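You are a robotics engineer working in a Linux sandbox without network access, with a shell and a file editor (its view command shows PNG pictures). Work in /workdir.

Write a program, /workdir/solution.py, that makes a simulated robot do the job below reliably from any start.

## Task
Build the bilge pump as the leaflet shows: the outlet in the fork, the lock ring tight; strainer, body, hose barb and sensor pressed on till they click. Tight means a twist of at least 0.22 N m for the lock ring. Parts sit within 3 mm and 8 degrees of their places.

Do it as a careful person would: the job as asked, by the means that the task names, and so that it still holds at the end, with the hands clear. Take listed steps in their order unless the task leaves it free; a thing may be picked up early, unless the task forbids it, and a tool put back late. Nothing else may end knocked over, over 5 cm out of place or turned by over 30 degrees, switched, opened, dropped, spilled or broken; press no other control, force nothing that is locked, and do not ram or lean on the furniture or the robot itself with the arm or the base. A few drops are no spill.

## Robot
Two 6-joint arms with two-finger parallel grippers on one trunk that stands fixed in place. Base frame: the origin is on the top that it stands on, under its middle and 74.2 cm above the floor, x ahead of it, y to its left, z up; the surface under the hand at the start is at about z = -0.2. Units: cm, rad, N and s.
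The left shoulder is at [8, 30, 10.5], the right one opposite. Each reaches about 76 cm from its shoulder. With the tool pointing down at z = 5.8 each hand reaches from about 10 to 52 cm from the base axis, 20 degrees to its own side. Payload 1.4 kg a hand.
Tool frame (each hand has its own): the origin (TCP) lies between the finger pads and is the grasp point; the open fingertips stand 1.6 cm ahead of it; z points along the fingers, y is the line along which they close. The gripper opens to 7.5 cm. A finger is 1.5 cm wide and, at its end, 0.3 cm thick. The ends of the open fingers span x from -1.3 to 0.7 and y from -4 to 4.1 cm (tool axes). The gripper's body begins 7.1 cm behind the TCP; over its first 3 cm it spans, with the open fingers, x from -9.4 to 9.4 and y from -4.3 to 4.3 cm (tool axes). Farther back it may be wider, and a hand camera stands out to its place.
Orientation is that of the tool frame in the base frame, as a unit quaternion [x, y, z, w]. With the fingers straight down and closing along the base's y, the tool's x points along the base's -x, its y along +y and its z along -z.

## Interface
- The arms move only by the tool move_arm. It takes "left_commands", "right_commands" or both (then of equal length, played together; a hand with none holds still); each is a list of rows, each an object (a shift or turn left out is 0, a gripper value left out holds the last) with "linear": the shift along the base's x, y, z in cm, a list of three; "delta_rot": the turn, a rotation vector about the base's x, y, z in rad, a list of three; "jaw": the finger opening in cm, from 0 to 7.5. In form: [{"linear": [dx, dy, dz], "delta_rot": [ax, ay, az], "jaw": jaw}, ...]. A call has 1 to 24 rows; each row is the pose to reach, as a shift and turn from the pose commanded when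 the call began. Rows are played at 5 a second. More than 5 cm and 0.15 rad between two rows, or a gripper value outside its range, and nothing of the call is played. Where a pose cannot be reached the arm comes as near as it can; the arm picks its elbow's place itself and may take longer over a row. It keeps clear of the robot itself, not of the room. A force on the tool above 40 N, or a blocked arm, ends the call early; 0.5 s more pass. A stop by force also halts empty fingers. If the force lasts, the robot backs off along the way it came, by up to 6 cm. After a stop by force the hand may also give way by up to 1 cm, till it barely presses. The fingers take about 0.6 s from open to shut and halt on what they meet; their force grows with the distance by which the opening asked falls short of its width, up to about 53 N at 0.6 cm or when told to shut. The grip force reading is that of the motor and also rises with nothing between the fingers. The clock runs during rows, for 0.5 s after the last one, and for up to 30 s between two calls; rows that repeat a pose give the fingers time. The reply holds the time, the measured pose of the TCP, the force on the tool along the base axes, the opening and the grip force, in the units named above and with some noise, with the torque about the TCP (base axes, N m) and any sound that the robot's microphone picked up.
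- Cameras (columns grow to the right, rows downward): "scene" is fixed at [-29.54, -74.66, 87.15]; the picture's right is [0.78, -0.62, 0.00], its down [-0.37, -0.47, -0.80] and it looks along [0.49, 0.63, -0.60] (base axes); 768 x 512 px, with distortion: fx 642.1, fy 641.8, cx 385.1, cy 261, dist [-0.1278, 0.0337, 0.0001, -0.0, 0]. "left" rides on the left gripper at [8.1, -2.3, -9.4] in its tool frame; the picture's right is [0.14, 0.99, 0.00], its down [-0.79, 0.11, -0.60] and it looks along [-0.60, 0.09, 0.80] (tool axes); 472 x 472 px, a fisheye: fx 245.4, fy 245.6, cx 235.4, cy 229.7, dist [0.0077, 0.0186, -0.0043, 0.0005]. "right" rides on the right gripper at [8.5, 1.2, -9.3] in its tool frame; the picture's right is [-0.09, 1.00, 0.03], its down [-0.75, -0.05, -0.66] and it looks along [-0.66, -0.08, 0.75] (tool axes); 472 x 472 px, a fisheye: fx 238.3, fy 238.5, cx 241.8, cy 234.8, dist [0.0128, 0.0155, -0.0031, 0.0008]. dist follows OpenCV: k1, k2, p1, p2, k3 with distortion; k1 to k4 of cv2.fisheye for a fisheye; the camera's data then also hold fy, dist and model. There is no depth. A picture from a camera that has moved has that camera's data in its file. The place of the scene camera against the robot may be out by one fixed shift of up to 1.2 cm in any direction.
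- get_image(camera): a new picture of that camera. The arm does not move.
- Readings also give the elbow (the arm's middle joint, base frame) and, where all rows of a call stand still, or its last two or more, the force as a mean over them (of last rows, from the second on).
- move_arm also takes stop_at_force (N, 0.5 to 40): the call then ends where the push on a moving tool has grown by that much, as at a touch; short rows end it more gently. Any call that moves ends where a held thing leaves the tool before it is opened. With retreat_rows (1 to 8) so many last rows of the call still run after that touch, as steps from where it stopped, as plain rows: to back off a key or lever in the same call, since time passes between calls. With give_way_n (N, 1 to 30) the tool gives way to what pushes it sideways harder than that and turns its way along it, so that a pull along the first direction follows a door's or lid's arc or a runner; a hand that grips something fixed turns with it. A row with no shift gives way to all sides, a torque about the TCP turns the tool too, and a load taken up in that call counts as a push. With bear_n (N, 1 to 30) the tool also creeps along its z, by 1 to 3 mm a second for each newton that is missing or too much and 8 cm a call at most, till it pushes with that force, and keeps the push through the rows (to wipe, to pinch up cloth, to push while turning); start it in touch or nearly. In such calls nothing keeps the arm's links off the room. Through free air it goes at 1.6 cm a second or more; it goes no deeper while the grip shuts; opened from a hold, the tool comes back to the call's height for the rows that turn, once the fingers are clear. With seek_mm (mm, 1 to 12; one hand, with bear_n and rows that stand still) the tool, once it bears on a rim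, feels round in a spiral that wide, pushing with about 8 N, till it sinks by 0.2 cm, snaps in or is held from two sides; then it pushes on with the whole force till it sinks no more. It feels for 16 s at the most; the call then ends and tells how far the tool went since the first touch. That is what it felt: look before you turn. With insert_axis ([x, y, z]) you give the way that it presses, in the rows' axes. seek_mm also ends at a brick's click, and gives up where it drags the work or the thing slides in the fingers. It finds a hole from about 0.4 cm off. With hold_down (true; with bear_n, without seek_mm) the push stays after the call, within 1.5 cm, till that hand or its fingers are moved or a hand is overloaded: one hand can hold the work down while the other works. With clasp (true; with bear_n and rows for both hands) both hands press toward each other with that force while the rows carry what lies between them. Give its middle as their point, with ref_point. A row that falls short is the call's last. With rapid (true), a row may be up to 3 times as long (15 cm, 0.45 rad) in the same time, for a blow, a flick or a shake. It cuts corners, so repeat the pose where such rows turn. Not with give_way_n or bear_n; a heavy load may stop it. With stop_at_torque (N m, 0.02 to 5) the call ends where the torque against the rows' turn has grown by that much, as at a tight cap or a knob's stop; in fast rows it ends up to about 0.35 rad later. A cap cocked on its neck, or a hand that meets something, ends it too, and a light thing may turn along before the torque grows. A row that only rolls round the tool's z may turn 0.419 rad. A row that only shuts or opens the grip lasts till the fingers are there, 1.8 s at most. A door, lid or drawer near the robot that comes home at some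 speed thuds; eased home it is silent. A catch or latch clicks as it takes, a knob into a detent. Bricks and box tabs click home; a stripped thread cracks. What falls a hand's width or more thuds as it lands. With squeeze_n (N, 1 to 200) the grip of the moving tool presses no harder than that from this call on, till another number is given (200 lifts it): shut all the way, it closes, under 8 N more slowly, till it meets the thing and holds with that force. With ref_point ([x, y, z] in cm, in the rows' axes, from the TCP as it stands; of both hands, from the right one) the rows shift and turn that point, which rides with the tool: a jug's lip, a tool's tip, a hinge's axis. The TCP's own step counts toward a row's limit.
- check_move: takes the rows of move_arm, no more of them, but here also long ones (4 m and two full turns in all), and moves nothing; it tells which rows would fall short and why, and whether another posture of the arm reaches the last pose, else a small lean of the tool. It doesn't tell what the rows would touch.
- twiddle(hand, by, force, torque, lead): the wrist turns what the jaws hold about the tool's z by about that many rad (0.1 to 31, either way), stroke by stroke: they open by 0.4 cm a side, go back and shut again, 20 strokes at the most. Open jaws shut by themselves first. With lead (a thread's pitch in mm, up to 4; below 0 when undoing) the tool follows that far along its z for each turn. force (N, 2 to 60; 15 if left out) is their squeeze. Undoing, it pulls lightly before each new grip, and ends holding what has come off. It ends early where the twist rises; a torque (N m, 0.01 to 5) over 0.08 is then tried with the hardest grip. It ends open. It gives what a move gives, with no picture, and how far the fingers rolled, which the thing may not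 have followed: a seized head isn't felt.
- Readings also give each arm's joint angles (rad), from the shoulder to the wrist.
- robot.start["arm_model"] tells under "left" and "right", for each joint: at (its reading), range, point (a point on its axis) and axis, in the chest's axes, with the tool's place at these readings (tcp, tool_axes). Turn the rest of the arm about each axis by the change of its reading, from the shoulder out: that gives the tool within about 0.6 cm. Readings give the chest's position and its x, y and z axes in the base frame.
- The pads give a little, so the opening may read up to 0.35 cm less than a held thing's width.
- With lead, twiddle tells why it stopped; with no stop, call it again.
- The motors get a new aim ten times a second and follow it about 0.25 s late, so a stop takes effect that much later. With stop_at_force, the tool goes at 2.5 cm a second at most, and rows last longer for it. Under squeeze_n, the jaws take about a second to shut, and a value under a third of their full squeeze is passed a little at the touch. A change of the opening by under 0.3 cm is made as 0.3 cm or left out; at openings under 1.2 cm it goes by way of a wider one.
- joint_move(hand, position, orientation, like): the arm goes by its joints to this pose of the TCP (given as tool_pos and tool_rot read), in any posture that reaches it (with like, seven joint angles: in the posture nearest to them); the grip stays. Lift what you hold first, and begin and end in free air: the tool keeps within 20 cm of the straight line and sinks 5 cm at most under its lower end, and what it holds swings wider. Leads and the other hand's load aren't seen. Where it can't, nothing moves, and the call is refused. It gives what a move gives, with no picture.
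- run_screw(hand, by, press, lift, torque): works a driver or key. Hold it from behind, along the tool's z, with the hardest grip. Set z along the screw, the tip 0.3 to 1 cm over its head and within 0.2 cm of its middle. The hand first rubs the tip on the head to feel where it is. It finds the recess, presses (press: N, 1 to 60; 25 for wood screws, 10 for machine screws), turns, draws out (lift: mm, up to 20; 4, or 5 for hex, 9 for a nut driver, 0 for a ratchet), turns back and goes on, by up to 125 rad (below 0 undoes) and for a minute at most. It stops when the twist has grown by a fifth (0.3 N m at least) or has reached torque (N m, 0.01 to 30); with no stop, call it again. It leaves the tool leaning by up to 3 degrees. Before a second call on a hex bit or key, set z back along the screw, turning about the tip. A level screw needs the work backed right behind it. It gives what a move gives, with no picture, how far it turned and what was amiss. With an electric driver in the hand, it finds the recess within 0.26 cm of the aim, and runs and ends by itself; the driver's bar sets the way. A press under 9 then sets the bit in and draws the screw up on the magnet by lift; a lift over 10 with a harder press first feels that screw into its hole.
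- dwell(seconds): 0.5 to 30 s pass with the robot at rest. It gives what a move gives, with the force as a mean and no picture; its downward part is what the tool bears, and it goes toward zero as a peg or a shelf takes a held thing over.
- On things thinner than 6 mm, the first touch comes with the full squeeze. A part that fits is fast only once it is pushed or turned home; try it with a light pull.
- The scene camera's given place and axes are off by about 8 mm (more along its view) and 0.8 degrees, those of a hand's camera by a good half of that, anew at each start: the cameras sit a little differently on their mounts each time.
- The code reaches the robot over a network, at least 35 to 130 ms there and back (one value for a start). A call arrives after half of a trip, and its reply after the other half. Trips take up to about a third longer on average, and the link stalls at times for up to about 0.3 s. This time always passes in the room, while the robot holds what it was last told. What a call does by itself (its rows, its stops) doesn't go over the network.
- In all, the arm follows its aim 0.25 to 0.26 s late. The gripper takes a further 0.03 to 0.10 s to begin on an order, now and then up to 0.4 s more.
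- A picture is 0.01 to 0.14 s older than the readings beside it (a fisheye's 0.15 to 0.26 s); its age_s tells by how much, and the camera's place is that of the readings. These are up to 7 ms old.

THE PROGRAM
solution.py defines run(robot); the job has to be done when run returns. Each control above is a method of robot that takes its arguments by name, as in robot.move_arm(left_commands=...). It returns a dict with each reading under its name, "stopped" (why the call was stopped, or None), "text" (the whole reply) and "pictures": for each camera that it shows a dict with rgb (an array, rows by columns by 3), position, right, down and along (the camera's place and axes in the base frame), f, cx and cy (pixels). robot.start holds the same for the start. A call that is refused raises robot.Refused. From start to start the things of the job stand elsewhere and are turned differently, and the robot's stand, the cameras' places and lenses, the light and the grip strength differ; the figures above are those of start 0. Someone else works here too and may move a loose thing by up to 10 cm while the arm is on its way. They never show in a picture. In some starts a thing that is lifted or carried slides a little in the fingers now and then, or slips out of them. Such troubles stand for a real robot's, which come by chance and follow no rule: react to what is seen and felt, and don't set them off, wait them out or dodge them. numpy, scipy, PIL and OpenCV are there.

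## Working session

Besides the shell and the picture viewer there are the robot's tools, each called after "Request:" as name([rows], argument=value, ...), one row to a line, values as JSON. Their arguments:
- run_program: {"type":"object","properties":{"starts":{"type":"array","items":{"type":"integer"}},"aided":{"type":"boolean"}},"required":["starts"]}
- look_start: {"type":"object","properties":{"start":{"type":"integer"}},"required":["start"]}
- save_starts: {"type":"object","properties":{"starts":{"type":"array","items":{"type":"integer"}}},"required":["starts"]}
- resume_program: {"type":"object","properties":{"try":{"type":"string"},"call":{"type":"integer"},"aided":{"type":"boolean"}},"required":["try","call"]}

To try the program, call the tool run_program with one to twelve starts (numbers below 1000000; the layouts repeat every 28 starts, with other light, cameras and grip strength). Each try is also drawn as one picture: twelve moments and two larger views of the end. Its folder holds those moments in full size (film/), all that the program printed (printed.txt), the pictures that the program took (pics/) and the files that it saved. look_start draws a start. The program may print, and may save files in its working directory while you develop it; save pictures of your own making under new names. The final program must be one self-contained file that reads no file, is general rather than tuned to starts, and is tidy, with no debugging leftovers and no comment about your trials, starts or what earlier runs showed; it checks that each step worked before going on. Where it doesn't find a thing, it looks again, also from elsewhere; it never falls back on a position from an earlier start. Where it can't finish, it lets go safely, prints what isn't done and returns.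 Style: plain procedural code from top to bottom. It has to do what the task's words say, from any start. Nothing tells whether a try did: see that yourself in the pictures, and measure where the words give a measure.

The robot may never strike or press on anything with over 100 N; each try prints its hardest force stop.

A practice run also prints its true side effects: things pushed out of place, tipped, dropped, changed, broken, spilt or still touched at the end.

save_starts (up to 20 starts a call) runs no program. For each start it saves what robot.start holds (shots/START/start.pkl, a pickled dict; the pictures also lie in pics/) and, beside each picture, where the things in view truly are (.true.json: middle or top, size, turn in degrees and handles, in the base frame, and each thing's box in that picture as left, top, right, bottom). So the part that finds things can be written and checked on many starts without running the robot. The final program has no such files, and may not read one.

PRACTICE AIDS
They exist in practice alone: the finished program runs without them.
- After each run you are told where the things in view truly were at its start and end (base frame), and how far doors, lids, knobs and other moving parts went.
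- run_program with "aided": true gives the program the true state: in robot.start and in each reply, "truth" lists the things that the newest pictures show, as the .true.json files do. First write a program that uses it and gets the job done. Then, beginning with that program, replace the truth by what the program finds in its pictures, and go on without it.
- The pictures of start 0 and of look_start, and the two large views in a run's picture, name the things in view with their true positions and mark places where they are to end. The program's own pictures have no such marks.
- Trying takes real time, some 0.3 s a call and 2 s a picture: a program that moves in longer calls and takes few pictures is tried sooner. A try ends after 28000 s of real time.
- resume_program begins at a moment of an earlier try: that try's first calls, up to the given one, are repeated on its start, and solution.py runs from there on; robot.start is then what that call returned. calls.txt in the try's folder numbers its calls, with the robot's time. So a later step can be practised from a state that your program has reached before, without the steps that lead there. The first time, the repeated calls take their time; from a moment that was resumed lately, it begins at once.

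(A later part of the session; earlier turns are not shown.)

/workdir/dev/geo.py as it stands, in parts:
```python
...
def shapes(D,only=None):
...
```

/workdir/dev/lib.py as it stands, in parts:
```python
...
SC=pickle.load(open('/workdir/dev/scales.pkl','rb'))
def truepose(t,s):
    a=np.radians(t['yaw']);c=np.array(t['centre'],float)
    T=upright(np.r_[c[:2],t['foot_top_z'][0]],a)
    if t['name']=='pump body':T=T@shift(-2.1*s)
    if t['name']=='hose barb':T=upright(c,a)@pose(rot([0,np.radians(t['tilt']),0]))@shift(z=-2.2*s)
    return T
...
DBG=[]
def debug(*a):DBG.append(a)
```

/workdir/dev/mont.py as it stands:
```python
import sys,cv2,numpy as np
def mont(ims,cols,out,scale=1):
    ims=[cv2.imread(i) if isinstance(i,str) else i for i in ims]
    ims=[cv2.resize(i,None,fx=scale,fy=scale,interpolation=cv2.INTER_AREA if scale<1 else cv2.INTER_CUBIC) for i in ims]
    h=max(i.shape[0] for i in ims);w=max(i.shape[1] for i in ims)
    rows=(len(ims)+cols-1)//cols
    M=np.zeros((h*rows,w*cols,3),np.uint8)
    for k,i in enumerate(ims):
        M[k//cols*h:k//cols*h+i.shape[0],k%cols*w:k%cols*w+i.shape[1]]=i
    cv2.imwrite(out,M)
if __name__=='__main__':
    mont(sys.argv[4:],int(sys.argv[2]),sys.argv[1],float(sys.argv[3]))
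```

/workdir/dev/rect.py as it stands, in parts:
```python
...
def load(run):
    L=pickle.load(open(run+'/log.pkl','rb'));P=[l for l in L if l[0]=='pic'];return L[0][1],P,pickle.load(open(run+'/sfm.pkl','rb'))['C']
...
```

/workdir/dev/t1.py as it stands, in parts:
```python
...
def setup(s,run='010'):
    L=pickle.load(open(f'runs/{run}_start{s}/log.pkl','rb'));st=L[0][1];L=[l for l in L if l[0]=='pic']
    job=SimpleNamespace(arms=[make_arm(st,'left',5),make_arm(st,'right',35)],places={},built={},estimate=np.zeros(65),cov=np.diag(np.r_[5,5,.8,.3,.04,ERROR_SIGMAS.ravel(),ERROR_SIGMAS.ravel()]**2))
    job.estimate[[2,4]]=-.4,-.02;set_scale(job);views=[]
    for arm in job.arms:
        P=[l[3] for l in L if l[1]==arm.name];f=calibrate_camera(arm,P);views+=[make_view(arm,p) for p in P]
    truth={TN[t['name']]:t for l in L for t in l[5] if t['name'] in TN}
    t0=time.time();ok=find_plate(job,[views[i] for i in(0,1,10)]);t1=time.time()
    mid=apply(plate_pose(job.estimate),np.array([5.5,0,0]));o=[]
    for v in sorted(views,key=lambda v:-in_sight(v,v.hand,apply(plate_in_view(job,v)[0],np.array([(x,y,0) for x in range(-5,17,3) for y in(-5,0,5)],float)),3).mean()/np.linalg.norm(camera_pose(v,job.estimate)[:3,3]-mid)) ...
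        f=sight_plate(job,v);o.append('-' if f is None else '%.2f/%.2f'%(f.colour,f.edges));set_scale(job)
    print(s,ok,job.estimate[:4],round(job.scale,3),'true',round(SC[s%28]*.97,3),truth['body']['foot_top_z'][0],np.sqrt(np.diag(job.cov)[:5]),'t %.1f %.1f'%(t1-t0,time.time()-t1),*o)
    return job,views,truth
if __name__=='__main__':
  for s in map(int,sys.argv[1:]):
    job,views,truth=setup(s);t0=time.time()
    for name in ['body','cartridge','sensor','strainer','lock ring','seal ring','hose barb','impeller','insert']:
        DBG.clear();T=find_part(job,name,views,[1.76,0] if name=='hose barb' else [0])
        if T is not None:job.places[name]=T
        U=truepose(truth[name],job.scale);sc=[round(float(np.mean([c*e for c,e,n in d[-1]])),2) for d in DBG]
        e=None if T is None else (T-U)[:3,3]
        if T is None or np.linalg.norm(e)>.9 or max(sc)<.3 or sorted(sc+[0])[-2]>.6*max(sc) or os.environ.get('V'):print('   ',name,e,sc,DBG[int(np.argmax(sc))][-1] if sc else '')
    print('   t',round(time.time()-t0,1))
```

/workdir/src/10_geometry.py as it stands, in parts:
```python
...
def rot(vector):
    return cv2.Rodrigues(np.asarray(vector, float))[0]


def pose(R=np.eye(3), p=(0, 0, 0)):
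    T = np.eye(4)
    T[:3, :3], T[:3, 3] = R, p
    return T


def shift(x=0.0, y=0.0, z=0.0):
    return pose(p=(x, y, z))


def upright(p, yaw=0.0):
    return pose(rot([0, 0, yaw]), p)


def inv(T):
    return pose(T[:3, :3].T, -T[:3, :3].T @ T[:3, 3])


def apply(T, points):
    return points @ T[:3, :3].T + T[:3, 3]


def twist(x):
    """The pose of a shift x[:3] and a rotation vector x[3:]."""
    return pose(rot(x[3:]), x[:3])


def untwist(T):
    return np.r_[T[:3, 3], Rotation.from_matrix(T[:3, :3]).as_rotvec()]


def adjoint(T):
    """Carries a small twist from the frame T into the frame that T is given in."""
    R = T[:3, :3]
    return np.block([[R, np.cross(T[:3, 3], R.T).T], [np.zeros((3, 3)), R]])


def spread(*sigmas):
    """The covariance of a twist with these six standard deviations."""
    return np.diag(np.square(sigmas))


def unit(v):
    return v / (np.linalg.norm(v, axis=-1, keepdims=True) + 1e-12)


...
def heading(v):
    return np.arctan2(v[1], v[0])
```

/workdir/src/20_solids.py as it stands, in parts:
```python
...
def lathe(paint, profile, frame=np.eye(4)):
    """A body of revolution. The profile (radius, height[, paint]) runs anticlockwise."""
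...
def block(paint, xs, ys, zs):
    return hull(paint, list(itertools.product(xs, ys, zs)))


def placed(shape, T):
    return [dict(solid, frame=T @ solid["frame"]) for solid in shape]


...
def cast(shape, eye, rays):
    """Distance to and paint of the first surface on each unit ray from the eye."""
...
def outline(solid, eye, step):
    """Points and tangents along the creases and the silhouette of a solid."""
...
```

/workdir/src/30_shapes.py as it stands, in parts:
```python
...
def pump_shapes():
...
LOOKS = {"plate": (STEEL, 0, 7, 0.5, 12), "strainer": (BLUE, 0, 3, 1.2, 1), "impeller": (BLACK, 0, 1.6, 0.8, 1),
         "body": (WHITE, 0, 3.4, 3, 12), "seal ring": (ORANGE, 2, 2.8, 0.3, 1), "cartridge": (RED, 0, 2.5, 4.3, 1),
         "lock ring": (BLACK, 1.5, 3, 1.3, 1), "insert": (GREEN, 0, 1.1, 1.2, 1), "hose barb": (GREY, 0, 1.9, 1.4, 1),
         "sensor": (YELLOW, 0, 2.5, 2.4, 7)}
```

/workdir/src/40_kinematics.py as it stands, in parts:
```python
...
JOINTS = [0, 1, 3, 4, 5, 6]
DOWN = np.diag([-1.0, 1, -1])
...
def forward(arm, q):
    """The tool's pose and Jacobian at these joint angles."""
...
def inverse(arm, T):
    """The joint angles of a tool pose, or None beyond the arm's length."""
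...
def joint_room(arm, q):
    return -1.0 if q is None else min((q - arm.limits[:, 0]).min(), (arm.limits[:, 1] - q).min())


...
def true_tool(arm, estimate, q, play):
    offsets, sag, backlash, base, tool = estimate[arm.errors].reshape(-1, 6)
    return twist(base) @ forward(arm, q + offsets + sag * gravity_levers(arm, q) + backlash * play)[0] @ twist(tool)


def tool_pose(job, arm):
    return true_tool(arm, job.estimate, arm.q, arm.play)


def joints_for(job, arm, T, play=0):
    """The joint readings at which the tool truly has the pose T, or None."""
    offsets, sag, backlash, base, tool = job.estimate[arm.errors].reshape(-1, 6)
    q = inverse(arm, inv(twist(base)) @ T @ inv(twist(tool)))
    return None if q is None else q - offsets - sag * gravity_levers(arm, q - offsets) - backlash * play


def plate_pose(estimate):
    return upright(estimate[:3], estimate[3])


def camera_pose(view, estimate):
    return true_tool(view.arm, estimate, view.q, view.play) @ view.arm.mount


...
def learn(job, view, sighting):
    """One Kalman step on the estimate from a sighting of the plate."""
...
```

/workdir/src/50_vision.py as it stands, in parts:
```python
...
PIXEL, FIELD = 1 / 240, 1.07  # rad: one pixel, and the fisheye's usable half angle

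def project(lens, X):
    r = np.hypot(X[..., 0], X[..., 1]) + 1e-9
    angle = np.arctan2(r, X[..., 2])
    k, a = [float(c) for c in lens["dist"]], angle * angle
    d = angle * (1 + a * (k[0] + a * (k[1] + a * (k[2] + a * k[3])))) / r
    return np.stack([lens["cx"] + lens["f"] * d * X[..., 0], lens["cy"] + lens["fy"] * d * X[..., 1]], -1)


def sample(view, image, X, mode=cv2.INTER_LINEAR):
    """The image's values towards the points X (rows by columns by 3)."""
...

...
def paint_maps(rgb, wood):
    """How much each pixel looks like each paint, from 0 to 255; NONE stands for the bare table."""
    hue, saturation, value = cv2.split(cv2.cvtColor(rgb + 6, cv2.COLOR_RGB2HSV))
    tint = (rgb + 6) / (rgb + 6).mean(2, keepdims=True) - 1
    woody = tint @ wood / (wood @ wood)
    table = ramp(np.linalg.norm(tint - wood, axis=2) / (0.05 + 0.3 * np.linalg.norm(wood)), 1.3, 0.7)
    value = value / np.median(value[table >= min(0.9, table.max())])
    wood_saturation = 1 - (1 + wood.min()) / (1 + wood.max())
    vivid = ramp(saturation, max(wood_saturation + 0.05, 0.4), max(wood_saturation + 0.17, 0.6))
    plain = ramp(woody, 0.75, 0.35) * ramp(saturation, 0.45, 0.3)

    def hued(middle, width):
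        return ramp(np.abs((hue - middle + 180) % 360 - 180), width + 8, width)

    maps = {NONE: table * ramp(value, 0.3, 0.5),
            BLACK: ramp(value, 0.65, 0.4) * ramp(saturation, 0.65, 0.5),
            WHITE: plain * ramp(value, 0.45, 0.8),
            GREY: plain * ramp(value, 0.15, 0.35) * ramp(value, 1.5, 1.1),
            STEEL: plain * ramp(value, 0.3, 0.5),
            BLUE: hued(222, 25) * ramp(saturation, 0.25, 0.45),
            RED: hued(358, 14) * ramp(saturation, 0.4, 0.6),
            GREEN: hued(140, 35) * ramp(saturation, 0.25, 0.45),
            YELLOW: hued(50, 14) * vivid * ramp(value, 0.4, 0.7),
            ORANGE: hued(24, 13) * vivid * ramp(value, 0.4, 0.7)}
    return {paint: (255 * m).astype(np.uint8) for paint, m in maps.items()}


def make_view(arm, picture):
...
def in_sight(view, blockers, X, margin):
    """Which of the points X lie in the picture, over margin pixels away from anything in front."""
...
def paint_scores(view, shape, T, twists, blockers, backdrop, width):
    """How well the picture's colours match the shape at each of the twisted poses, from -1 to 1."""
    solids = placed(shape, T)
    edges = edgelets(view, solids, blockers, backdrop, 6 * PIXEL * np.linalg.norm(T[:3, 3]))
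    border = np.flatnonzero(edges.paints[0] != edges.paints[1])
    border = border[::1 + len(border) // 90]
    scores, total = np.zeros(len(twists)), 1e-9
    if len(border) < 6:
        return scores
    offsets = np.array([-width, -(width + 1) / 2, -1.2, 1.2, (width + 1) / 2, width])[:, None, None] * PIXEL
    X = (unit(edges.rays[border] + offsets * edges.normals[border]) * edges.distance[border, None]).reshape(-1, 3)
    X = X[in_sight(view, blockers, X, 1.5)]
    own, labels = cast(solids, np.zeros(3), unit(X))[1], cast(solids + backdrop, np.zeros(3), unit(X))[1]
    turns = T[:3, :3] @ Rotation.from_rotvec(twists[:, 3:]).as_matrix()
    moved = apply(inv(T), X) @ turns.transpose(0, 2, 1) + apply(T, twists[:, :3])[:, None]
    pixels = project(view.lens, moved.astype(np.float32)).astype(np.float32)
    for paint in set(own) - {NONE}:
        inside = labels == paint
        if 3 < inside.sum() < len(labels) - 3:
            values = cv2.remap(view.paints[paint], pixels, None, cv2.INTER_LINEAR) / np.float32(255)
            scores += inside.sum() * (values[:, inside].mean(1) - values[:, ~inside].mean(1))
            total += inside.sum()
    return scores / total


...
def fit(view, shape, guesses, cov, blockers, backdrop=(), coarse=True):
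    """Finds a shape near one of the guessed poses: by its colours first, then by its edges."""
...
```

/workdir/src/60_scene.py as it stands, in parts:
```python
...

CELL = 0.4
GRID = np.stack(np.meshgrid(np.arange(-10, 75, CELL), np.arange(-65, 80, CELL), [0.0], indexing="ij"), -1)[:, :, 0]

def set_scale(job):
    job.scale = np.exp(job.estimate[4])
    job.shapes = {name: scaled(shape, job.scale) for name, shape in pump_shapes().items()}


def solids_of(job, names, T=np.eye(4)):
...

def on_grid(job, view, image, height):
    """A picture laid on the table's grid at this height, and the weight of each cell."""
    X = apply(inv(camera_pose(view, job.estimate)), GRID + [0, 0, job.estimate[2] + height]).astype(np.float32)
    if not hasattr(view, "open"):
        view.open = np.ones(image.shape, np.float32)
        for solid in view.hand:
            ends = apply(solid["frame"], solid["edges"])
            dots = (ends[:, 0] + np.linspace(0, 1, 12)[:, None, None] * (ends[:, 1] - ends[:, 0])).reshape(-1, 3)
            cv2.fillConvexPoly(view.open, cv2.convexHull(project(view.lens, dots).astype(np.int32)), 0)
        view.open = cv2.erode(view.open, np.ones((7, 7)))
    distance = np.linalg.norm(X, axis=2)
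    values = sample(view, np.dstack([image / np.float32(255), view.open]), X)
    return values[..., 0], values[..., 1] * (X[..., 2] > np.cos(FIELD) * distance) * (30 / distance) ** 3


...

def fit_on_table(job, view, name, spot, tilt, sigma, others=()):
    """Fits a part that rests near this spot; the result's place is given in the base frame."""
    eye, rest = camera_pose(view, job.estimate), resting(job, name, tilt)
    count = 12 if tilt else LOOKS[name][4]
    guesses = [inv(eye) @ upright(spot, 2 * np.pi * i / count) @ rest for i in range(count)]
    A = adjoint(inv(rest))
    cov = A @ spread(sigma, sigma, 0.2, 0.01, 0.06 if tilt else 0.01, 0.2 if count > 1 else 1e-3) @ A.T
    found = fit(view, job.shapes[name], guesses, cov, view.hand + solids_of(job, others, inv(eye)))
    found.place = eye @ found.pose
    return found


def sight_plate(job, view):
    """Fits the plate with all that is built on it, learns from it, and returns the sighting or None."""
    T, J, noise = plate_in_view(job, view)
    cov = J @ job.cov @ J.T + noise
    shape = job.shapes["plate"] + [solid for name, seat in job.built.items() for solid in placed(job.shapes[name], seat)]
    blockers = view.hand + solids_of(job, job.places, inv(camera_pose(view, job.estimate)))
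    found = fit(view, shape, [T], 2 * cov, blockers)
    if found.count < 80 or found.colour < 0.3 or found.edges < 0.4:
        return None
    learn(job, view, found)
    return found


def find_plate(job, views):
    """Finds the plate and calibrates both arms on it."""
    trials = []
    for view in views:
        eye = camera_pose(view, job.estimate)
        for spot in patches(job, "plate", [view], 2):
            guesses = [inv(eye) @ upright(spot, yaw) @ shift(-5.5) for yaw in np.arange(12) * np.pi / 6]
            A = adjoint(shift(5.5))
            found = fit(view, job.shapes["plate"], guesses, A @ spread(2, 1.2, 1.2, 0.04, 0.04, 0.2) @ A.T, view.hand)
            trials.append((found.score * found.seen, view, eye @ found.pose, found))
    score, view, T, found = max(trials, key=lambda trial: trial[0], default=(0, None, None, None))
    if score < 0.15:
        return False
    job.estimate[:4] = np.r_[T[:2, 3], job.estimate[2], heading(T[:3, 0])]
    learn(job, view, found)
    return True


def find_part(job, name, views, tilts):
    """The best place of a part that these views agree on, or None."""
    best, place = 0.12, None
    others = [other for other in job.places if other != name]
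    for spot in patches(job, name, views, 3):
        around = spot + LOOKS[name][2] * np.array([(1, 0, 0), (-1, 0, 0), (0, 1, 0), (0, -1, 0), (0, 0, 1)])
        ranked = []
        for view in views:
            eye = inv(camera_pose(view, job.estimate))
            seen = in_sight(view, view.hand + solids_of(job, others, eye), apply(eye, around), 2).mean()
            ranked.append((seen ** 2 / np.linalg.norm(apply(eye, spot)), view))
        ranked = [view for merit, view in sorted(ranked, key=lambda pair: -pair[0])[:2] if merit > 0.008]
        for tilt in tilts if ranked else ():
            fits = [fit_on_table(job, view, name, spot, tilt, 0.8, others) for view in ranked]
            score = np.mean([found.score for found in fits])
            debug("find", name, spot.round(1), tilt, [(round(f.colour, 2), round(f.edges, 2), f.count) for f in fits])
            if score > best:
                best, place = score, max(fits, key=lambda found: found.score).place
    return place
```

View /workdir/tmp/m1.png

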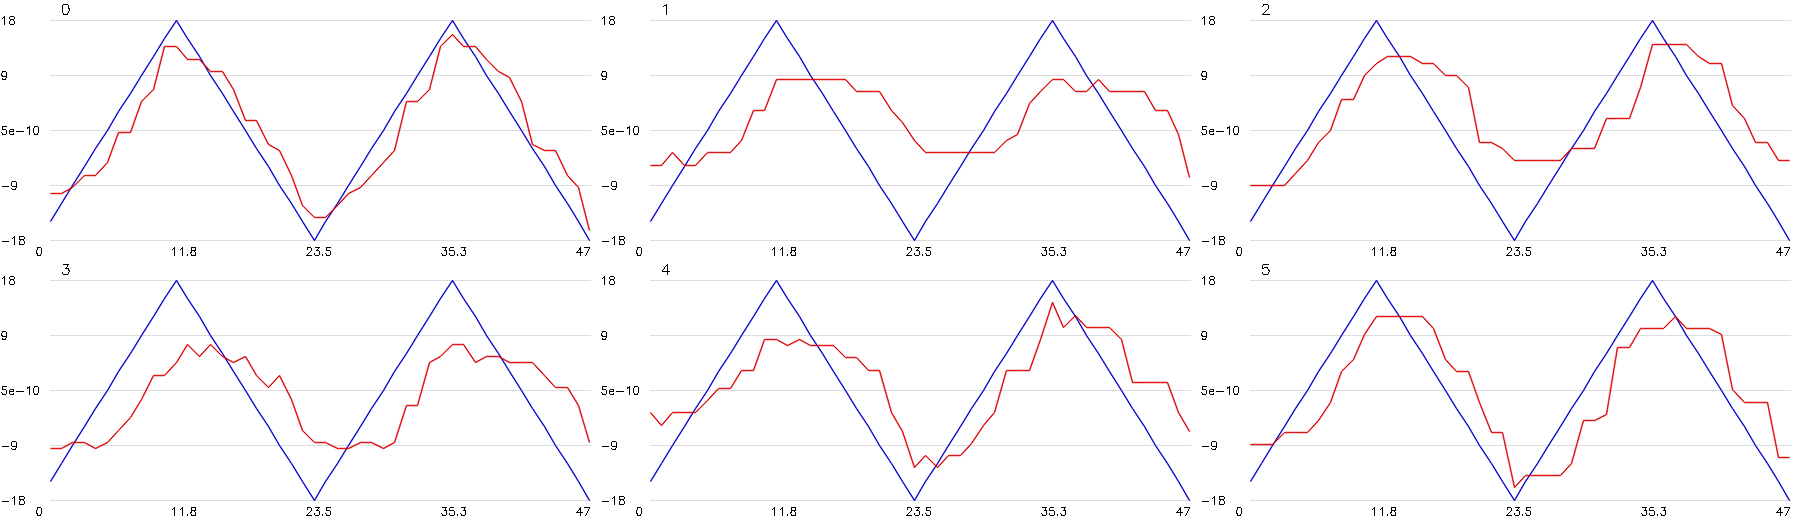

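```bash
cd /workdir
python3 - <<'E'
s=open('src/60_scene.py').read()
a=s.index("def on_grid");b=s.index("def fit_on_table")
s=s[:a]+'''def robot_solids(job):
    """The camera pole and the arms' feet."""
    solids = [lathe(GREY, [(0, 0), (r, 0), (r, top), (0, top)]) for r, top in ((5.5, 5), (3.9, 10), (2.2, 30))]
    for arm in job.arms:
        solids += placed([block(GREY, (-4.4, 4.4), (-11, 11), (0, 1.5)), lathe(GREY, [(0, 0), (4, 0), (4, 14), (0, 14)])],
                         shift(*arm.points[0, :2]))
    return placed(solids, shift(z=job.estimate[2]))


def pump_solids(job):
    """The plate with all that is built on it, in the plate's frame."""
    return job.shapes["plate"] + [solid for name, seat in job.built.items() for solid in placed(job.shapes[name], seat)]


def uncovered(view, solids, margin):
    """A mask of the pixels that are over margin away from these solids."""
    mask = np.ones(view.lab.shape[:2], np.float32)
    for solid in solids:
        X = outline(solid, np.zeros(3), 0.5)[0]
        X = X[unit(X)[:, 2] > 0.2]
        if len(X) > 2:
            cv2.fillConvexPoly(mask, cv2.convexHull(project(view.lens, X).astype(np.int32)), 0)
    return cv2.erode(mask, np.ones((2 * margin + 1,) * 2))


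def on_grid(job, view, image, height):
    """An image laid on the table's grid at this height, and the weight of each cell."""
    X = apply(inv(camera_pose(view, job.estimate)), GRID + [0, 0, job.estimate[2] + height]).astype(np.float32)
    distance = np.linalg.norm(X, axis=2)
    values = sample(view, np.dstack([image / np.float32(255), uncovered(view, view.hand, 3)]), X)
    return values[..., 0], values[..., 1] * (X[..., 2] > np.cos(FIELD) * distance) * (30 / distance) ** 3


def patches(job, name, views, count, known=()):
    """The likeliest places of a thing, by its paint, leaving out what known solids cover."""
    paint, inner, outer, height, _ = LOOKS[name]
    total = weight = 0
    for view in views:
        mask = uncovered(view, placed(known, inv(camera_pose(view, job.estimate))), 1)
        values, weights = on_grid(job, view, view.paints[paint] * mask, height)
        total, weight = total + values * weights, weight + weights
    steps = np.arange(-int((1.6 * outer + 1.5) / CELL), int((1.6 * outer + 1.5) / CELL) + 1) * CELL
    r = np.hypot(*np.meshgrid(steps, steps))

    def mean_over(region):
        kernel = (region / region.sum()).astype(np.float32)
        return cv2.filter2D(total, -1, kernel) / (cv2.filter2D(weight, -1, kernel) + 0.1)

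    surround = (r < inner - 0.6) | (r > outer + 0.8) & (r <= steps[-1])
    response = mean_over((r >= inner) & (r <= outer)) - 1.5 * mean_over(surround)
    found, least = [], max(0.05, 0.3 * response.max())
    while len(found) < count and response.max() > least:
        found.append(GRID.reshape(-1, 3)[response.argmax()] + [0, 0, job.estimate[2]])
        response[np.linalg.norm(GRID[..., :2] - found[-1][:2], axis=2) < outer + 2] = 0
    return found


'''+s[b:]
s=s.replace('''    found = fit(view, job.shapes[name], guesses, cov, view.hand + solids_of(job, others, inv(eye)))
''','''    scenery = placed(surroundings(job, name), inv(eye))
    found = fit(view, job.shapes[name], guesses, cov, view.hand + scenery, scenery)
''').replace("spot, tilt, sigma, others=())","spot, tilt, sigma)")
s=s.replace('''def uncovered(''','''def surroundings(job, name):
    """The pump and all loose parts but this one, in the base frame."""
    return placed(pump_solids(job), plate_pose(job.estimate)) + solids_of(job, set(job.places) - {name})


def uncovered(''')
s=s.replace('''    shape = job.shapes["plate"] + [solid for name, seat in job.built.items() for solid in placed(job.shapes[name], seat)]
''','').replace("fit(view, shape, [T], 2 * cov","fit(view, pump_solids(job), [T], 2 * cov")
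a=s.index("def find_plate")
s=s[:a]+'''def find_plate(job, views):
    """Finds the plate and calibrates both arms on it."""
    trials = []
    for view in views:
        eye = camera_pose(view, job.estimate)
        for spot in patches(job, "plate", [view], 1, robot_solids(job)):
            guesses = [inv(eye) @ upright(spot, yaw) @ shift(-5.5) for yaw in np.arange(12) * np.pi / 6]
            A = adjoint(shift(5.5))
            found = fit(view, job.shapes["plate"], guesses, A @ spread(2, 1.2, 1.2, 0.04, 0.04, 0.2) @ A.T, view.hand)
            trials.append((found.score * found.seen, view, eye @ found.pose, found))
    score, view, T, found = max(trials, key=lambda trial: trial[0], default=(0, None, None, None))
    if score < 0.25:
        return False
    job.estimate[:4] = np.r_[T[:2, 3], job.estimate[2], heading(T[:3, 0])]
    learn(job, view, found)
    corners = np.array(list(itertools.product((-5.0, 2, 9, 16), (-5, 0, 5), [0])))
    for view in best_views(job, views, apply(T, corners), []):
        sight_plate(job, view)
    return True


def best_views(job, views, points, scenery):
    """The views that show these points, the best first."""
    merits = []
    for view in views:
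        T = inv(camera_pose(view, job.estimate))
        seen = in_sight(view, view.hand + placed(scenery, T), apply(T, points), 2).mean()
        merits.append(seen ** 2 / np.linalg.norm(apply(T, points.mean(0))))
    return [views[i] for i in np.argsort(merits)[::-1] if merits[i] > 0.006]


def find_part(job, name, views):
    """Looks for a part in these views and notes its place; tells whether it was found."""
    best, scenery = 0.2, surroundings(job, name)
    job.places.pop(name, None)
    for spot in patches(job, name, views, 5, robot_solids(job) + scenery[LOOKS[name][0] not in (WHITE, GREY):]):
        around = spot + LOOKS[name][2] * np.array([(1, 0, 0.7), (-1, 0, 0.7), (0, 1, 0.7), (0, -1, 0.7), (0, 0, 1)])
        chosen = best_views(job, views, around, scenery)[:2]
        for tilt in RESTS.get(name, [0]) if chosen else ():
            fits = [fit_on_table(job, view, name, spot, tilt, 0.8) for view in chosen]
            score = np.mean([found.score * min(1, found.seen / 0.7) for found in fits])
            debug("find", name, spot.round(1), tilt, [(round(f.colour, 2), round(f.edges, 2), f.count) for f in fits])
            if score > best:
                best, job.places[name] = score, max(fits, key=lambda found: found.score * found.seen).place
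    return name in job.places


def map_clutter(job, views):
    """Maps the bare table, and the heights of what stands on it beside the pump's parts."""
    sums = np.zeros((3,) + GRID.shape[:2], np.float32)
    for view in views:
        known = placed(robot_solids(job) + surroundings(job, None), inv(camera_pose(view, job.estimate)))
        mask = uncovered(view, known, 4)
        for total, image in zip(sums, (255, view.paints[NONE], view.paints[WHITE])):
            total += np.prod(on_grid(job, view, image * mask, 0), 0)
    seen = sums[0] > 0.05
    job.bare = seen & (sums[1] > 0.35 * sums[0])
    taken = np.uint8(seen & ~job.bare)
    bulky = cv2.morphologyEx(taken, cv2.MORPH_OPEN, np.ones((11, 11)))
    card = cv2.blur(sums[2] * bulky, (21, 21)) > 0.5 * cv2.blur(sums[0] * bulky, (21, 21))
    leaning = 0.5 + 2 * CELL * cv2.distanceTransform(bulky, cv2.DIST_L2, 3)
    job.clutter = np.maximum(1.2 * taken, bulky * np.where(card, np.minimum(leaning, 12), 11)).astype(np.float32)


def height_maps(job, name):
    """The heights of all but this part, widened by each of the MARGINS."""
    heights = job.clutter + np.float32(job.estimate[2])
    eye = np.array([30, 0, 3000.0])
    rays = unit(GRID.reshape(-1, 3) - eye)
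    tops = eye[2] + rays[:, 2] * cast(robot_solids(job) + surroundings(job, name), eye, rays)[0]
    heights = np.maximum(heights, tops.reshape(heights.shape))
    return np.array([cv2.dilate(heights, cv2.getStructuringElement(cv2.MORPH_ELLIPSE, (2 * round(m / CELL) + 1,) * 2))
                     for m in MARGINS])


def cells(points):
    return tuple(np.clip(np.rint((points[:, :2] - GRID[0, 0, :2]) / CELL), 0, np.array(GRID.shape[:2]) - 1).astype(int).T)


'''
s=s.replace("CELL = 0.4\n","CELL, MARGINS = 0.4, (0, 0.4, 0.8, 1.6)\n")
open('src/60_scene.py','w').write(s)
s=open('src/50_vision.py').read()
s=s.replace("hued(358, 14)","hued(0, 17)").replace("hued(50, 14)","hued(51, 15)").replace("hued(24, 13)","hued(25, 15)")
s=s.replace("inside = labels == paint\n        if 3 < inside.sum() < len(labels) - 3:","inside, outside = (own == paint) & (labels == paint), ~np.isin(labels, PLAIN if paint in PLAIN else paint)\n        if min(inside.sum(), outside.sum()) > 3:").replace("values[:, ~inside]","values[:, outside]")
s=s.replace("\n\n\ndef project","\nPLAIN = (WHITE, GREY, STEEL)\n\n\ndef project")
open('src/50_vision.py','w').write(s)
s=open('src/30_shapes.py').read()
s=s.rstrip()+'''
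# The tilts in which a part can rest, where that isn't only upright.
RESTS = {"hose barb": [1.75, 0]}


'''
open('src/30_shapes.py','w').write(s)
s=open('src/60_scene.py').read()
s=s.replace("    learn(job, view, found)\n    return found","    learn(job, view, found)\n    found.pose[:3, 3] *= np.exp(job.estimate[4]) / job.scale\n    set_scale(job)\n    return found")
s=s.replace("pump_shapes().items()","PUMP.items()").replace("CELL, MARGINS","PUMP = pump_shapes()\nCELL, MARGINS")
open('src/60_scene.py','w').write(s)
s=open('dev/t1.py').read()
a=s.index("    t0=time.time();ok");b=s.index("    return job")
s=s[:a]+'''    t0=time.time();ok=find_plate(job,views)
    print(s,ok,job.estimate[:4],round(job.scale,3),'true',round(SC[s%28]*.97,3),truth['body']['foot_top_z'][0],'t %.1f'%(time.time()-t0))
'''+s[b:s.index("if __name__")]+'''if __name__=='__main__':
  for s in map(int,sys.argv[1:]):
    job,views,truth=setup(s);t0=time.time();R={}
    for name in ['cartridge','sensor','strainer','body','lock ring','seal ring','insert','impeller','hose barb']:
        DBG.clear();find_part(job,name,views);R[name]=list(DBG)
    E={n:(T-truepose(truth[n],job.scale))[:3,3] for n,T in job.places.items()};m=np.median(list(E.values()),0)
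    for name,D in R.items():
        sc=[round(float(np.mean([c*e for c,e,n in d[-1]])),2) for d in D];e=E.get(name,m+99)-m
        if np.linalg.norm(e)>.8 or max(sc)<.3 or sorted(sc+[0])[-2]>.6*max(sc):print('   ',name,e,sc,D[int(np.argmax(sc))][-1] if sc else '')
    map_clutter(job,views);H=height_maps(job,None);print('   t',round(time.time()-t0,1));cv2.imwrite(f'tmp/h{s}.png',np.dstack([job.bare*90,np.sqrt((H[0]-job.estimate[2]).clip(0,13))*70,job.clutter*20]).astype(np.uint8)[::-1,::-1]);pickle.dump(job,open(f'tmp/job{s}.pkl','wb'))
'''
open('dev/t1.py','w').write(s)
E
export OMP_NUM_THREADS=1; (python3 dev/t1.py 0 1 2 3 4 5 > tmp/o1 2>&1 & python3 dev/t1.py 6 7 8 9 10 11 > tmp/o2 2>&1; wait); cat tmp/o1 tmp/o2; python3 dev/mont.py tmp/m1.png 4 1.25 tmp/h{0..11}.png
```

```text
0 True [31.013 16.535 -0.072 -1.521] 0.949 true 0.958 -0.2 t 5.3
    body [ 0.    -0.318  0.157] [0.27, 0.03, 0.06, 0.08, 0.03] [(0.66, 0.66, 199), (0.36, 0.31, 162)]
   t 7.4
1 True [29.853  5.474 -0.446 -1.47 ] 0.996 true 1.009 -0.5 t 5.4
   t 7.3
2 True [34.695  2.67  -0.752 -1.581] 0.972 true 0.964 -0.7 t 5.5
    sensor [ 0.423  0.    -0.052] [0.2, 0.03, 0.08, 0.04, 0.04] [(0.27, 0.76, 108), (0.26, 0.78, 92)]
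    strainer [ 0.844  0.153 -0.082] [0.44] [(0.57, 0.76, 135), (0.56, 0.81, 126)]
    impeller [ 0.878  0.562 -0.123] [0.06, 0.79, 0.1, 0.07] [(0.95, 0.86, 69), (0.95, 0.81, 67)]
   t 7.9
3 True [32.975  3.302 -0.398 -1.601] 0.96 true 0.969 -0.2 t 5.6
   t 7.0
4 True [35.518 -3.571 -0.084 -1.669] 0.958 true 0.958 -0.2 t 5.3
   t 7.0
5 True [31.704 14.352 -0.385 -1.499] 0.924 true 0.937 -0.4 t 5.1
   t 7.4
6 True [30.187 -0.105 -0.304 -1.542] 0.988 true 1.003 -0.9 t 5.5
   t 7.2
7 True [31.812  8.368 -0.564 -1.494] 1.007 true 1.018 -0.5 t 5.2
   t 7.4
8 True [36.487  9.961 -0.301 -1.706] 0.947 true 0.948 -0.4 t 5.0
   t 7.5
9 True [32.718 12.281 -1.04  -1.607] 0.926 true 0.926 -0.9 t 5.7
    sensor [ 0.318 -0.067  0.058] [0.24, 0.04, 0.07, 0.05, 0.04] [(0.2, 0.75, 97), (0.39, 0.83, 93)]
    impeller [ 0.805  0.435 -0.177] [0.69, 0.08, 0.07, 0.11, 0.08] [(0.86, 0.82, 68), (0.9, 0.74, 65)]
   t 7.4
10 True [30.386 11.892 -0.247 -1.506] 0.956 true 0.969 -0.2 t 5.6
   t 7.4
11 True [33.513 32.937 -0.206 -1.553] 0.926 true 0.932 -0.2 t 5.2
    body [0.151 0.054 0.04 ] [0.09, 0.24, 0.02, 0.02, 0.06] [(0.54, 0.65, 206), (0.28, 0.44, 70)]
   t 7.0
```

View /workdir/tmp/m1.png

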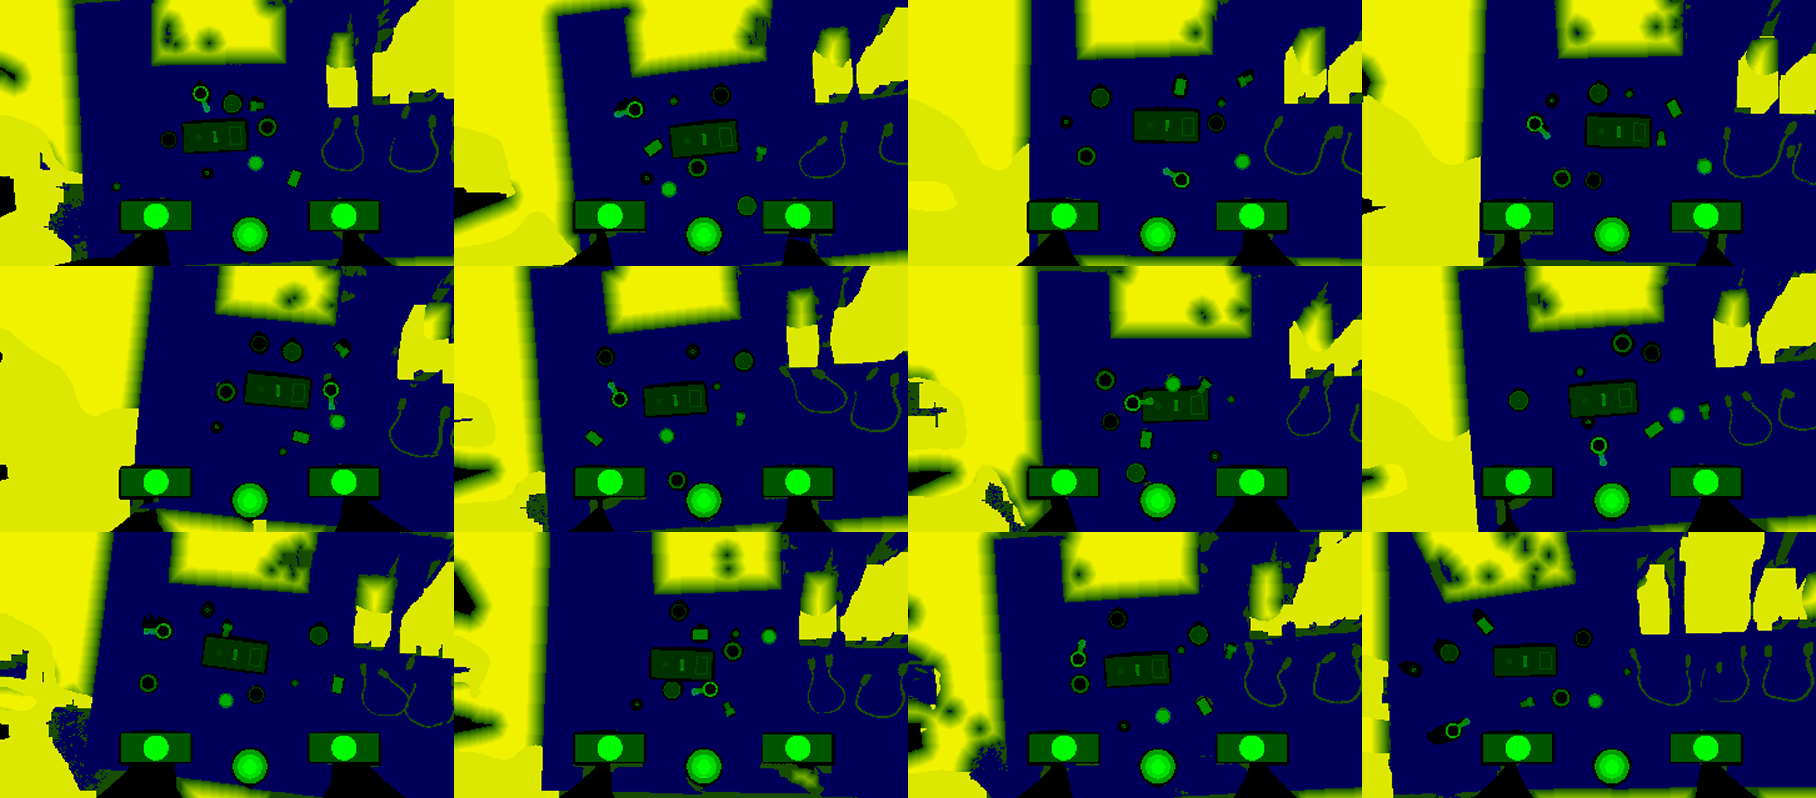

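```bash
cd /workdir && python3 - <<'E'
s=open('src/60_scene.py').read()
s=s.replace("best, scenery = 0.2,","best, scenery = 0.15,")
s=s.replace("score = np.mean([found.score * min(1, found.seen / 0.7) for found in fits])","score = np.quantile([found.score * min(1, found.seen / 0.7) for found in fits], 0.7)")
s=s.replace("    card = cv2.blur","    bulky = cv2.morphologyEx(bulky, cv2.MORPH_CLOSE, np.ones((15, 15)))\n    card = cv2.blur")
open('src/60_scene.py','w').write(s)
E
cat > src/70_motion.py <<'E'
# ---------------------------------------------------------------- moving the arms
# A joint follows its aim only once the aim leads by its friction, and pushes back like a spring.

FRICTION = np.array([0.0042, 0.012, 0.0085, 0.0095, 0.0095, 0.0075])
DROOP = np.array([0, -0.0025, -0.001, 0, 0, 0])
STIFFNESS = np.array([80, 80, 80, 10, 10, 10]) * 100.0  # N cm / rad
ROOM = 0.04  # rad kept from the joints' limits


class Setback(Exception):
    """A step went wrong and may be tried again."""


def note(job, reply):
    """Takes over the readings of a reply."""
    job.reply = reply
    for arm in job.arms:
        q = np.array(reply[arm.name + "_joint angles"])[JOINTS]
        T, J = forward(arm, q)
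        q += np.linalg.pinv(J[:3]) @ (reply[arm.name + "_tool_pos"] - T[:3, 3])
        arm.play, arm.q = np.clip(arm.play + (q - arm.q) / 0.003, -1, 1), q
        arm.jaw = reply[arm.name + "_gripper_width"]
    debug_reply(job, reply)


def rows_for(arm, aims, jaw=None):
    origin, rows = forward(arm, arm.aim)[0], []
    for aim in aims:
        T = forward(arm, aim)[0]
        rows.append({"linear": (T - origin)[:3, 3].tolist(), "delta_rot": untwist(T @ inv(origin))[3:].tolist()})
        if jaw is not None:
            rows[-1]["jaw"] = float(np.clip(jaw, 0, 7.5))
    return rows


def in_steps(arm, waypoints, pace):
    """The way through these joint angles, in steps of at most pace cm."""
    path = []
    for a, b in zip(waypoints, waypoints[1:]):
        speeds = np.array([forward(arm, q)[1] @ (b - a) for q in (a, (a + b) / 2, b)])
        count = max(np.linalg.norm(speeds[:, :3], axis=1).max() / pace, np.linalg.norm(speeds[:, 3:], axis=1).max() / 0.135)
        path += list(np.linspace(a, b, int(count) + 2)[1:])
    return path


def play(job, arm, aims, jaw=None, **options):
    """Plays joint aims as rows."""
    aims = in_steps(arm, [arm.aim] + [np.clip(aim, arm.limits[:, 0] + 0.005, arm.limits[:, 1] - 0.005) for aim in aims], 4.5)
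    for first in range(0, len(aims), 24):
        chunk = aims[first:first + 24]
        note(job, job.robot.move_arm(**{arm.name + "_commands": rows_for(arm, chunk, jaw)}, **options))
        arm.aim = chunk[-1]
        if job.reply["stopped"] or any("out of reach" in key for key in job.reply):
            arm.aim = arm.q.copy()
            raise Setback(job.reply["stopped"] or "the arm fell short")


def follow(job, arm, waypoints, pace=4.0, jaw=None):
    """Moves through these joint angles, leading each joint by its friction."""
    aims, lead, last = [], np.zeros(6), arm.q
    for goal in waypoints:
        lead = np.clip((goal - last) / 0.002, -1, 1)
        aims += [q + DROOP + lead * FRICTION for q in in_steps(arm, [last, goal], pace)]
        last = goal
    play(job, arm, aims, jaw)


def reach(job, arm, T, pace=1.5, jaw=None):
    """Moves the tool in a straight line."""
    here = tool_pose(job, arm)
    way = untwist(inv(here) @ T)
    poses = [here @ twist(way * k) for k in np.linspace(0, 1, int(np.linalg.norm(way * [1, 1, 1, 15, 15, 15]) / 1.5) + 2)[1:]]
    waypoints = [joints_for(job, arm, U, arm.play) for U in poses]
    if min(joint_room(arm, q) for q in waypoints) < 0:
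        raise Setback("a pose is out of reach")
    follow(job, arm, waypoints, pace, jaw)


def grip(job, arm, jaw, **options):
    play(job, arm, [arm.aim] * 3, jaw, **options)


def look(job, arm):
    time.sleep(0.25)
    return make_view(arm, job.robot.get_image(camera=arm.name)["pictures"][arm.name])


def hand_points(arm, jaw):
    """Points on the outside of the fingers, the gripper's body and the camera, in the tool frame."""
    points = [(x, side * (jaw / 2 + y * (0.3 + 0.7 * (x - far) / (0.65 - far))), z) for side in (-1, 1)
              for z, far, y in ((1.5, -0.55, 0.3), (0.2, -1.7, 0.5), (-1.2, -2.9, 0.75), (-3.2, -4.7, 1.6), (-5.2, -6.5, 2.5))
              for x in np.linspace(far, 0.65, 4)]
    points += list(itertools.product((-9, -6, -3, 0), (-4.5, -1.5, 1.5, 4.5), (-6.5, -9)))
    points += list(itertools.product((-8, -1), (-3.5, 3.5), (-13, -17)))
    return np.vstack([points, arm.mount[:3, 3] + list(itertools.product((-1.5, 2.5), (-2, 2), (-2.5, 1.5)))])


def crowding(maps, points):
    """For each of the MARGINS, how deep the points would dip into things."""
    return np.maximum(maps[(slice(None),) + cells(points)] - points[:, 2], 0).max(1)


def raised(job, arm, q, height):
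    """A posture like q with the tool at this height, drawn in and leaning forward as far as that takes."""
    T = forward(arm, q)[0]
    if T[2, 3] >= height:
        return q
    outward = unit((T[:3, 3] - arm.points[0]) * [1, 1, 0])
    for k in range(12):
        high = inverse(arm, pose(rot(np.cross(outward, [0, 0, 0.04 * k])) @ T[:3, :3], np.r_[T[:2, 3], height] - 0.5 * k * outward))
        if joint_room(arm, high) > ROOM:
            return high
    return raised(job, arm, q, height - 2)


def travel(job, arm, T, jaw=None):
    """Moves the tool to a pose, over everything that stands in the way."""
    other = job.arms[arm is job.arms[0]]
    if np.abs(other.q - other.rest).max() > 0.15:
        travel_joints(job, other, other.rest)
    goal = joints_for(job, arm, T)
    if joint_room(arm, goal) < 0:
        raise Setback("a pose is out of reach")
    travel_joints(job, arm, goal, jaw)


def travel_joints(job, arm, goal, jaw=None):
    points, maps = hand_points(arm, max(arm.jaw, jaw or 0)), height_maps(job, None)
    if arm.held:
        solids = placed(job.shapes[arm.held.name], arm.held.pose)
        points = np.vstack([points] + [outline(solid, np.zeros(3), 1)[0] for solid in solids])
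    far = np.linalg.norm((forward(arm, goal)[0] - forward(arm, arm.q)[0])[:2, 3]) > 4
    routes = []
    for height in points[:, 2].max() + np.array([8, 11, 14.5] if far else [0, 8, 11, 14.5]):
        waypoints = [raised(job, arm, arm.q, height), raised(job, arm, goal, height), goal]
        path = [true_tool(arm, job.estimate, q, 0) for q in in_steps(arm, [arm.q] + waypoints, 2)]
        routes.append((max(crowding(maps, apply(shift(z=-1.5) @ U, points)).sum() for U in path) + 0.02 * height, waypoints))
    follow(job, arm, min(routes, key=lambda route: route[0])[1], jaw=jaw)
    arm.aim = arm.q + np.clip(arm.aim - arm.q, -2 * FRICTION, 2 * FRICTION)


E
cat > src/75_planning.py <<'E'
# ---------------------------------------------------------------- choosing grasps

def part(seat, entry, grips, turns=24, clicks=False, lean=0.55):
    return SimpleNamespace(seat=seat, entry=entry, grips=grips, turns=turns, clicks=clicks, lean=lean)


ALL_ROUND = np.arange(24) * np.pi / 12
# The parts in the leaflet's order. seat: x and z of its place on the plate; entry: how far above
# that it meets what it goes on; grips: height on the part, how far the fingertips reach past that,
# width there, and the headings from which it can be taken; turns: the headings in which it fits.
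PARTS = {
    "strainer": part((0, 0.55), 0.33, [(1.15, 0.7, 6.0, ALL_ROUND)], clicks=True),
    "impeller": part((0, 1.36), 1.8, [(1.95, 0.65, 1.34, ALL_ROUND)]),
    "body": part((0, 1.36), 1.15, [(4.5, 1.0, 5.2, ALL_ROUND[abs(np.cos(ALL_ROUND)) > 0.45])], turns=1, clicks=True),
    "seal ring": part((0, 7.0), 0.35, [(0.33, 0.2, 5.28, ALL_ROUND)], lean=0.4),
    "cartridge": part((0, 5.55), 1.8, [(4.2, 1.0, 3.93, ALL_ROUND)]),
    "lock ring": part((0, 6.25), 4.0, [(1.15, 0.7, 5.95, ALL_ROUND)]),
    "insert": part((OUTLET_X, 5.41), 0.8, [(1.72, 0.42, 1.17, ALL_ROUND)], lean=0.4),
    "hose barb": part((OUTLET_X, 5.2), 1.3, [(3.1, 0.6, 2.05, ALL_ROUND)], clicks=True),
    "sensor": part((CRADLE_X, 0.55), 0.8, [(2.6, 1.0, 3.18, ALL_ROUND[::12]), (2.6, 1.0, 5.18, ALL_ROUND[6::12])],
                   turns=2, clicks=True)}
SLACK = 1.6  # cm by which the fingers open wider than a part


def seat_pose(job, name):
    x, z = PARTS[name].seat
    return shift(x * job.scale, 0, z * job.scale)


def lying(place):
    return place[2, 2] < 0.7


def pose_cost(job, arm, T, jaw, maps, rise):
    """How awkward a tool pose is that must be reached from rise cm above; infinite if it can't be."""
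    cost = crowding(maps, apply(T, hand_points(arm, jaw))) @ [20, 4, 1, 0.15]
    if cost > 12:
        return np.inf
    for height in (rise, 0):
        q = joints_for(job, arm, shift(z=height) @ T)
        if joint_room(arm, q) < ROOM or q[2] < 0.35:
            return np.inf
        cost += 0.03 / joint_room(arm, q) + 0.08 * q[5] ** 2 + 2 * max(0.8 - q[2], 0)
    return cost


def grasps(job, name, place, maps, arms):
    """All ways to take a part from this place, the best first."""
    found = []
    for (height, depth, width, yaws), arm in itertools.product(PARTS[name].grips, arms):
        point, jaw = apply(place, np.array([0, 0, height * job.scale])), min(width * job.scale + SLACK, 7.5)
        leans = [lean for lean in (0, 0.18, 0.36, 0.54, -0.18, -0.36) if abs(lean) < PARTS[name].lean]
        if lying(place):
            yaws, leans = [0], (0.15, 0, -0.3, -0.55, -0.65)
        for yaw, lean in itertools.product(yaws, leans):
            facing = heading(place[:3, 2 if lying(place) else 0]) + yaw
            T = upright(point, facing) @ pose(rot([0, -lean, 0]) @ DOWN) @ shift(-0.05, 0, depth - 1.5 - 0.4 * abs(lean))
            cost = pose_cost(job, arm, T, jaw, maps, 4.5) + 3 * lean ** 2 + 0.6 * abs(lean)
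            if cost < np.inf:
                found.append(SimpleNamespace(arm=arm, hold=inv(place) @ T, width=width * job.scale, jaw=jaw, cost=cost,
                                             pinch=np.array([0, 0, height * job.scale])))
    return sorted(found, key=lambda grasp: grasp.cost)


def best_goal(job, grasp, goals, maps, rise):
    """The cost and the pose of the goal at which the part is most easily put down with this grasp."""
    costs = [pose_cost(job, grasp.arm, goal @ grasp.hold, grasp.jaw - 0.6, maps, rise) for goal in goals]
    return min(costs), goals[int(np.argmin(costs))]


def best_carry(job, options, goals, maps, rise):
    """The cheapest pair of a grasp and a goal, as cost, grasp and goal."""
    best = (np.inf, None, None)
    for grasp in options:
        if grasp.cost < best[0] - 0.1:
            cost, goal = best_goal(job, grasp, goals, maps, rise)
            best = min(best, (grasp.cost + cost, grasp, goal), key=lambda carry: carry[0])
    return best


def seat_goals(job, name):
    turns = PARTS[name].turns
    return [plate_pose(job.estimate) @ seat_pose(job, name) @ upright((0, 0, 0), 2 * np.pi * i / turns) for i in range(turns)]


E
cat > tmp/a.py <<'E'
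exec(open('dev/lib.py').read())
for s in map(int,sys.argv[1:]):
    job=pickle.load(open(f'tmp/job{s}.pkl','rb'));o=[];t=time.time()
    for name in PARTS:
        maps=height_maps(job,name);G=grasps(job,name,job.places[name],maps,job.arms);c,g,goal=best_carry(job,G,seat_goals(job,name),maps,PARTS[name].entry+1.2)
        o.append('%s %s|%s'%(name[:4],'%s%.1f'%(G[0].arm.name[0],G[0].cost) if G else '-','%s%.1f/%d'%(g.arm.name[0],c,np.degrees(np.arccos(-g.hold[2,2]*.99999))) if g else '-'))
        job.places.pop(name);job.built[name]=seat_pose(job,name)
    print(s,*o,round(time.time()-t),sep='  ')
E
export OMP_NUM_THREADS=1; (python3 tmp/a.py 0 1 2 3 4 5 > tmp/o1 2>&1 & python3 tmp/a.py 6 7 8 9 10 11 > tmp/o2 2>&1; wait); cat tmp/o1 tmp/o2
```

```text
0  stra l0.3|l0.5/10  impe l0.1|l0.3/0  body l0.4|l0.7/10  seal l0.2|l0.4/0  cart r0.2|l0.5/10  lock r0.2|l1.2/10  inse l0.1|l0.4/0  hose r2.6|r2.7/70  sens r0.1|r0.5/10  2
1  stra r0.1|r0.3/0  impe l0.1|l0.3/0  body l0.2|l0.8/0  seal r0.3|r0.5/10  cart l0.1|l0.5/10  lock l0.2|l0.8/0  inse l0.3|l0.5/10  hose r1.4|r2.0/73  sens l0.3|r1.0/20  2
2  stra l0.2|l0.4/0  impe l0.1|l0.4/0  body r0.1|r0.8/0  seal r0.1|r0.5/10  cart r0.1|r0.6/10  lock l0.1|l0.7/10  inse r0.2|r0.6/10  hose r0.5|-  sens r0.5|r0.8/10  2
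3  stra l0.4|l0.5/10  impe l0.2|l0.3/0  body l0.1|l0.5/0  seal r0.2|l0.5/0  cart r0.1|r0.6/10  lock l0.1|l1.2/10  inse r0.4|r0.7/10  hose r0.1|-  sens r0.2|r0.8/0  2
4  stra r0.3|r0.5/10  impe l0.1|l0.4/10  body r0.2|r0.5/10  seal r1.1|r1.3/20  cart r0.1|r0.5/10  lock l0.3|r0.9/10  inse r0.1|r0.7/0  hose r1.1|-  sens r0.2|r0.7/0  2
5  stra r0.3|r0.8/20  impe l0.7|l0.8/20  body l0.1|l0.4/0  seal l0.2|l0.4/0  cart l0.1|l0.3/0  lock r0.2|l1.5/20  inse r0.2|l0.5/10  hose r1.4|r2.0/71  sens l0.1|l0.8/10  2
6  stra r0.2|r0.4/0  impe r0.2|r1.1/10  body l0.2|l0.4/10  seal l0.1|l0.5/10  cart r0.3|r0.5/10  lock l0.1|l1.2/10  inse r0.1|r0.6/0  hose r1.7|r8.8/77  sens l0.2|r0.5/0  3
7  stra l0.1|l0.3/0  impe l0.1|l0.3/0  body l0.1|l0.4/0  seal r0.3|r0.8/10  cart r0.1|r0.8/20  lock r0.7|r1.1/20  inse l0.2|l0.5/10  hose -|-  sens r0.1|r0.4/0  2
8  stra r0.1|r0.8/20  impe l0.5|l0.6/10  body l0.3|l0.9/0  seal r0.1|l0.6/10  cart l0.1|l0.5/10  lock l0.1|l1.2/20  inse r0.1|r0.8/10  hose -|-  sens r0.1|r0.7/10  3
9  stra l0.1|l0.3/0  impe l0.1|l0.3/0  body r0.1|l0.7/0  seal l0.7|l0.8/20  cart r0.1|r1.1/20  lock r0.1|l1.5/20  inse r0.2|r0.7/10  hose r0.1|r1.6/68  sens l0.5|r0.8/10  2
10  stra r0.2|r0.5/10  impe l0.1|l0.3/0  body l0.1|l0.3/0  seal l0.4|l0.5/10  cart r0.1|l0.4/0  lock l0.1|l0.6/0  inse r0.2|r0.8/10  hose -|-  sens r0.1|r0.7/10  2
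11  stra l0.2|l0.4/0  impe l0.4|l0.5/10  body l0.2|l0.3/0  seal l0.3|l0.5/10  cart l0.2|l0.4/0  lock l0.1|l1.1/0  inse r0.1|l0.7/10  hose l0.7|l2.3/65  sens l0.4|l0.8/0  2
```

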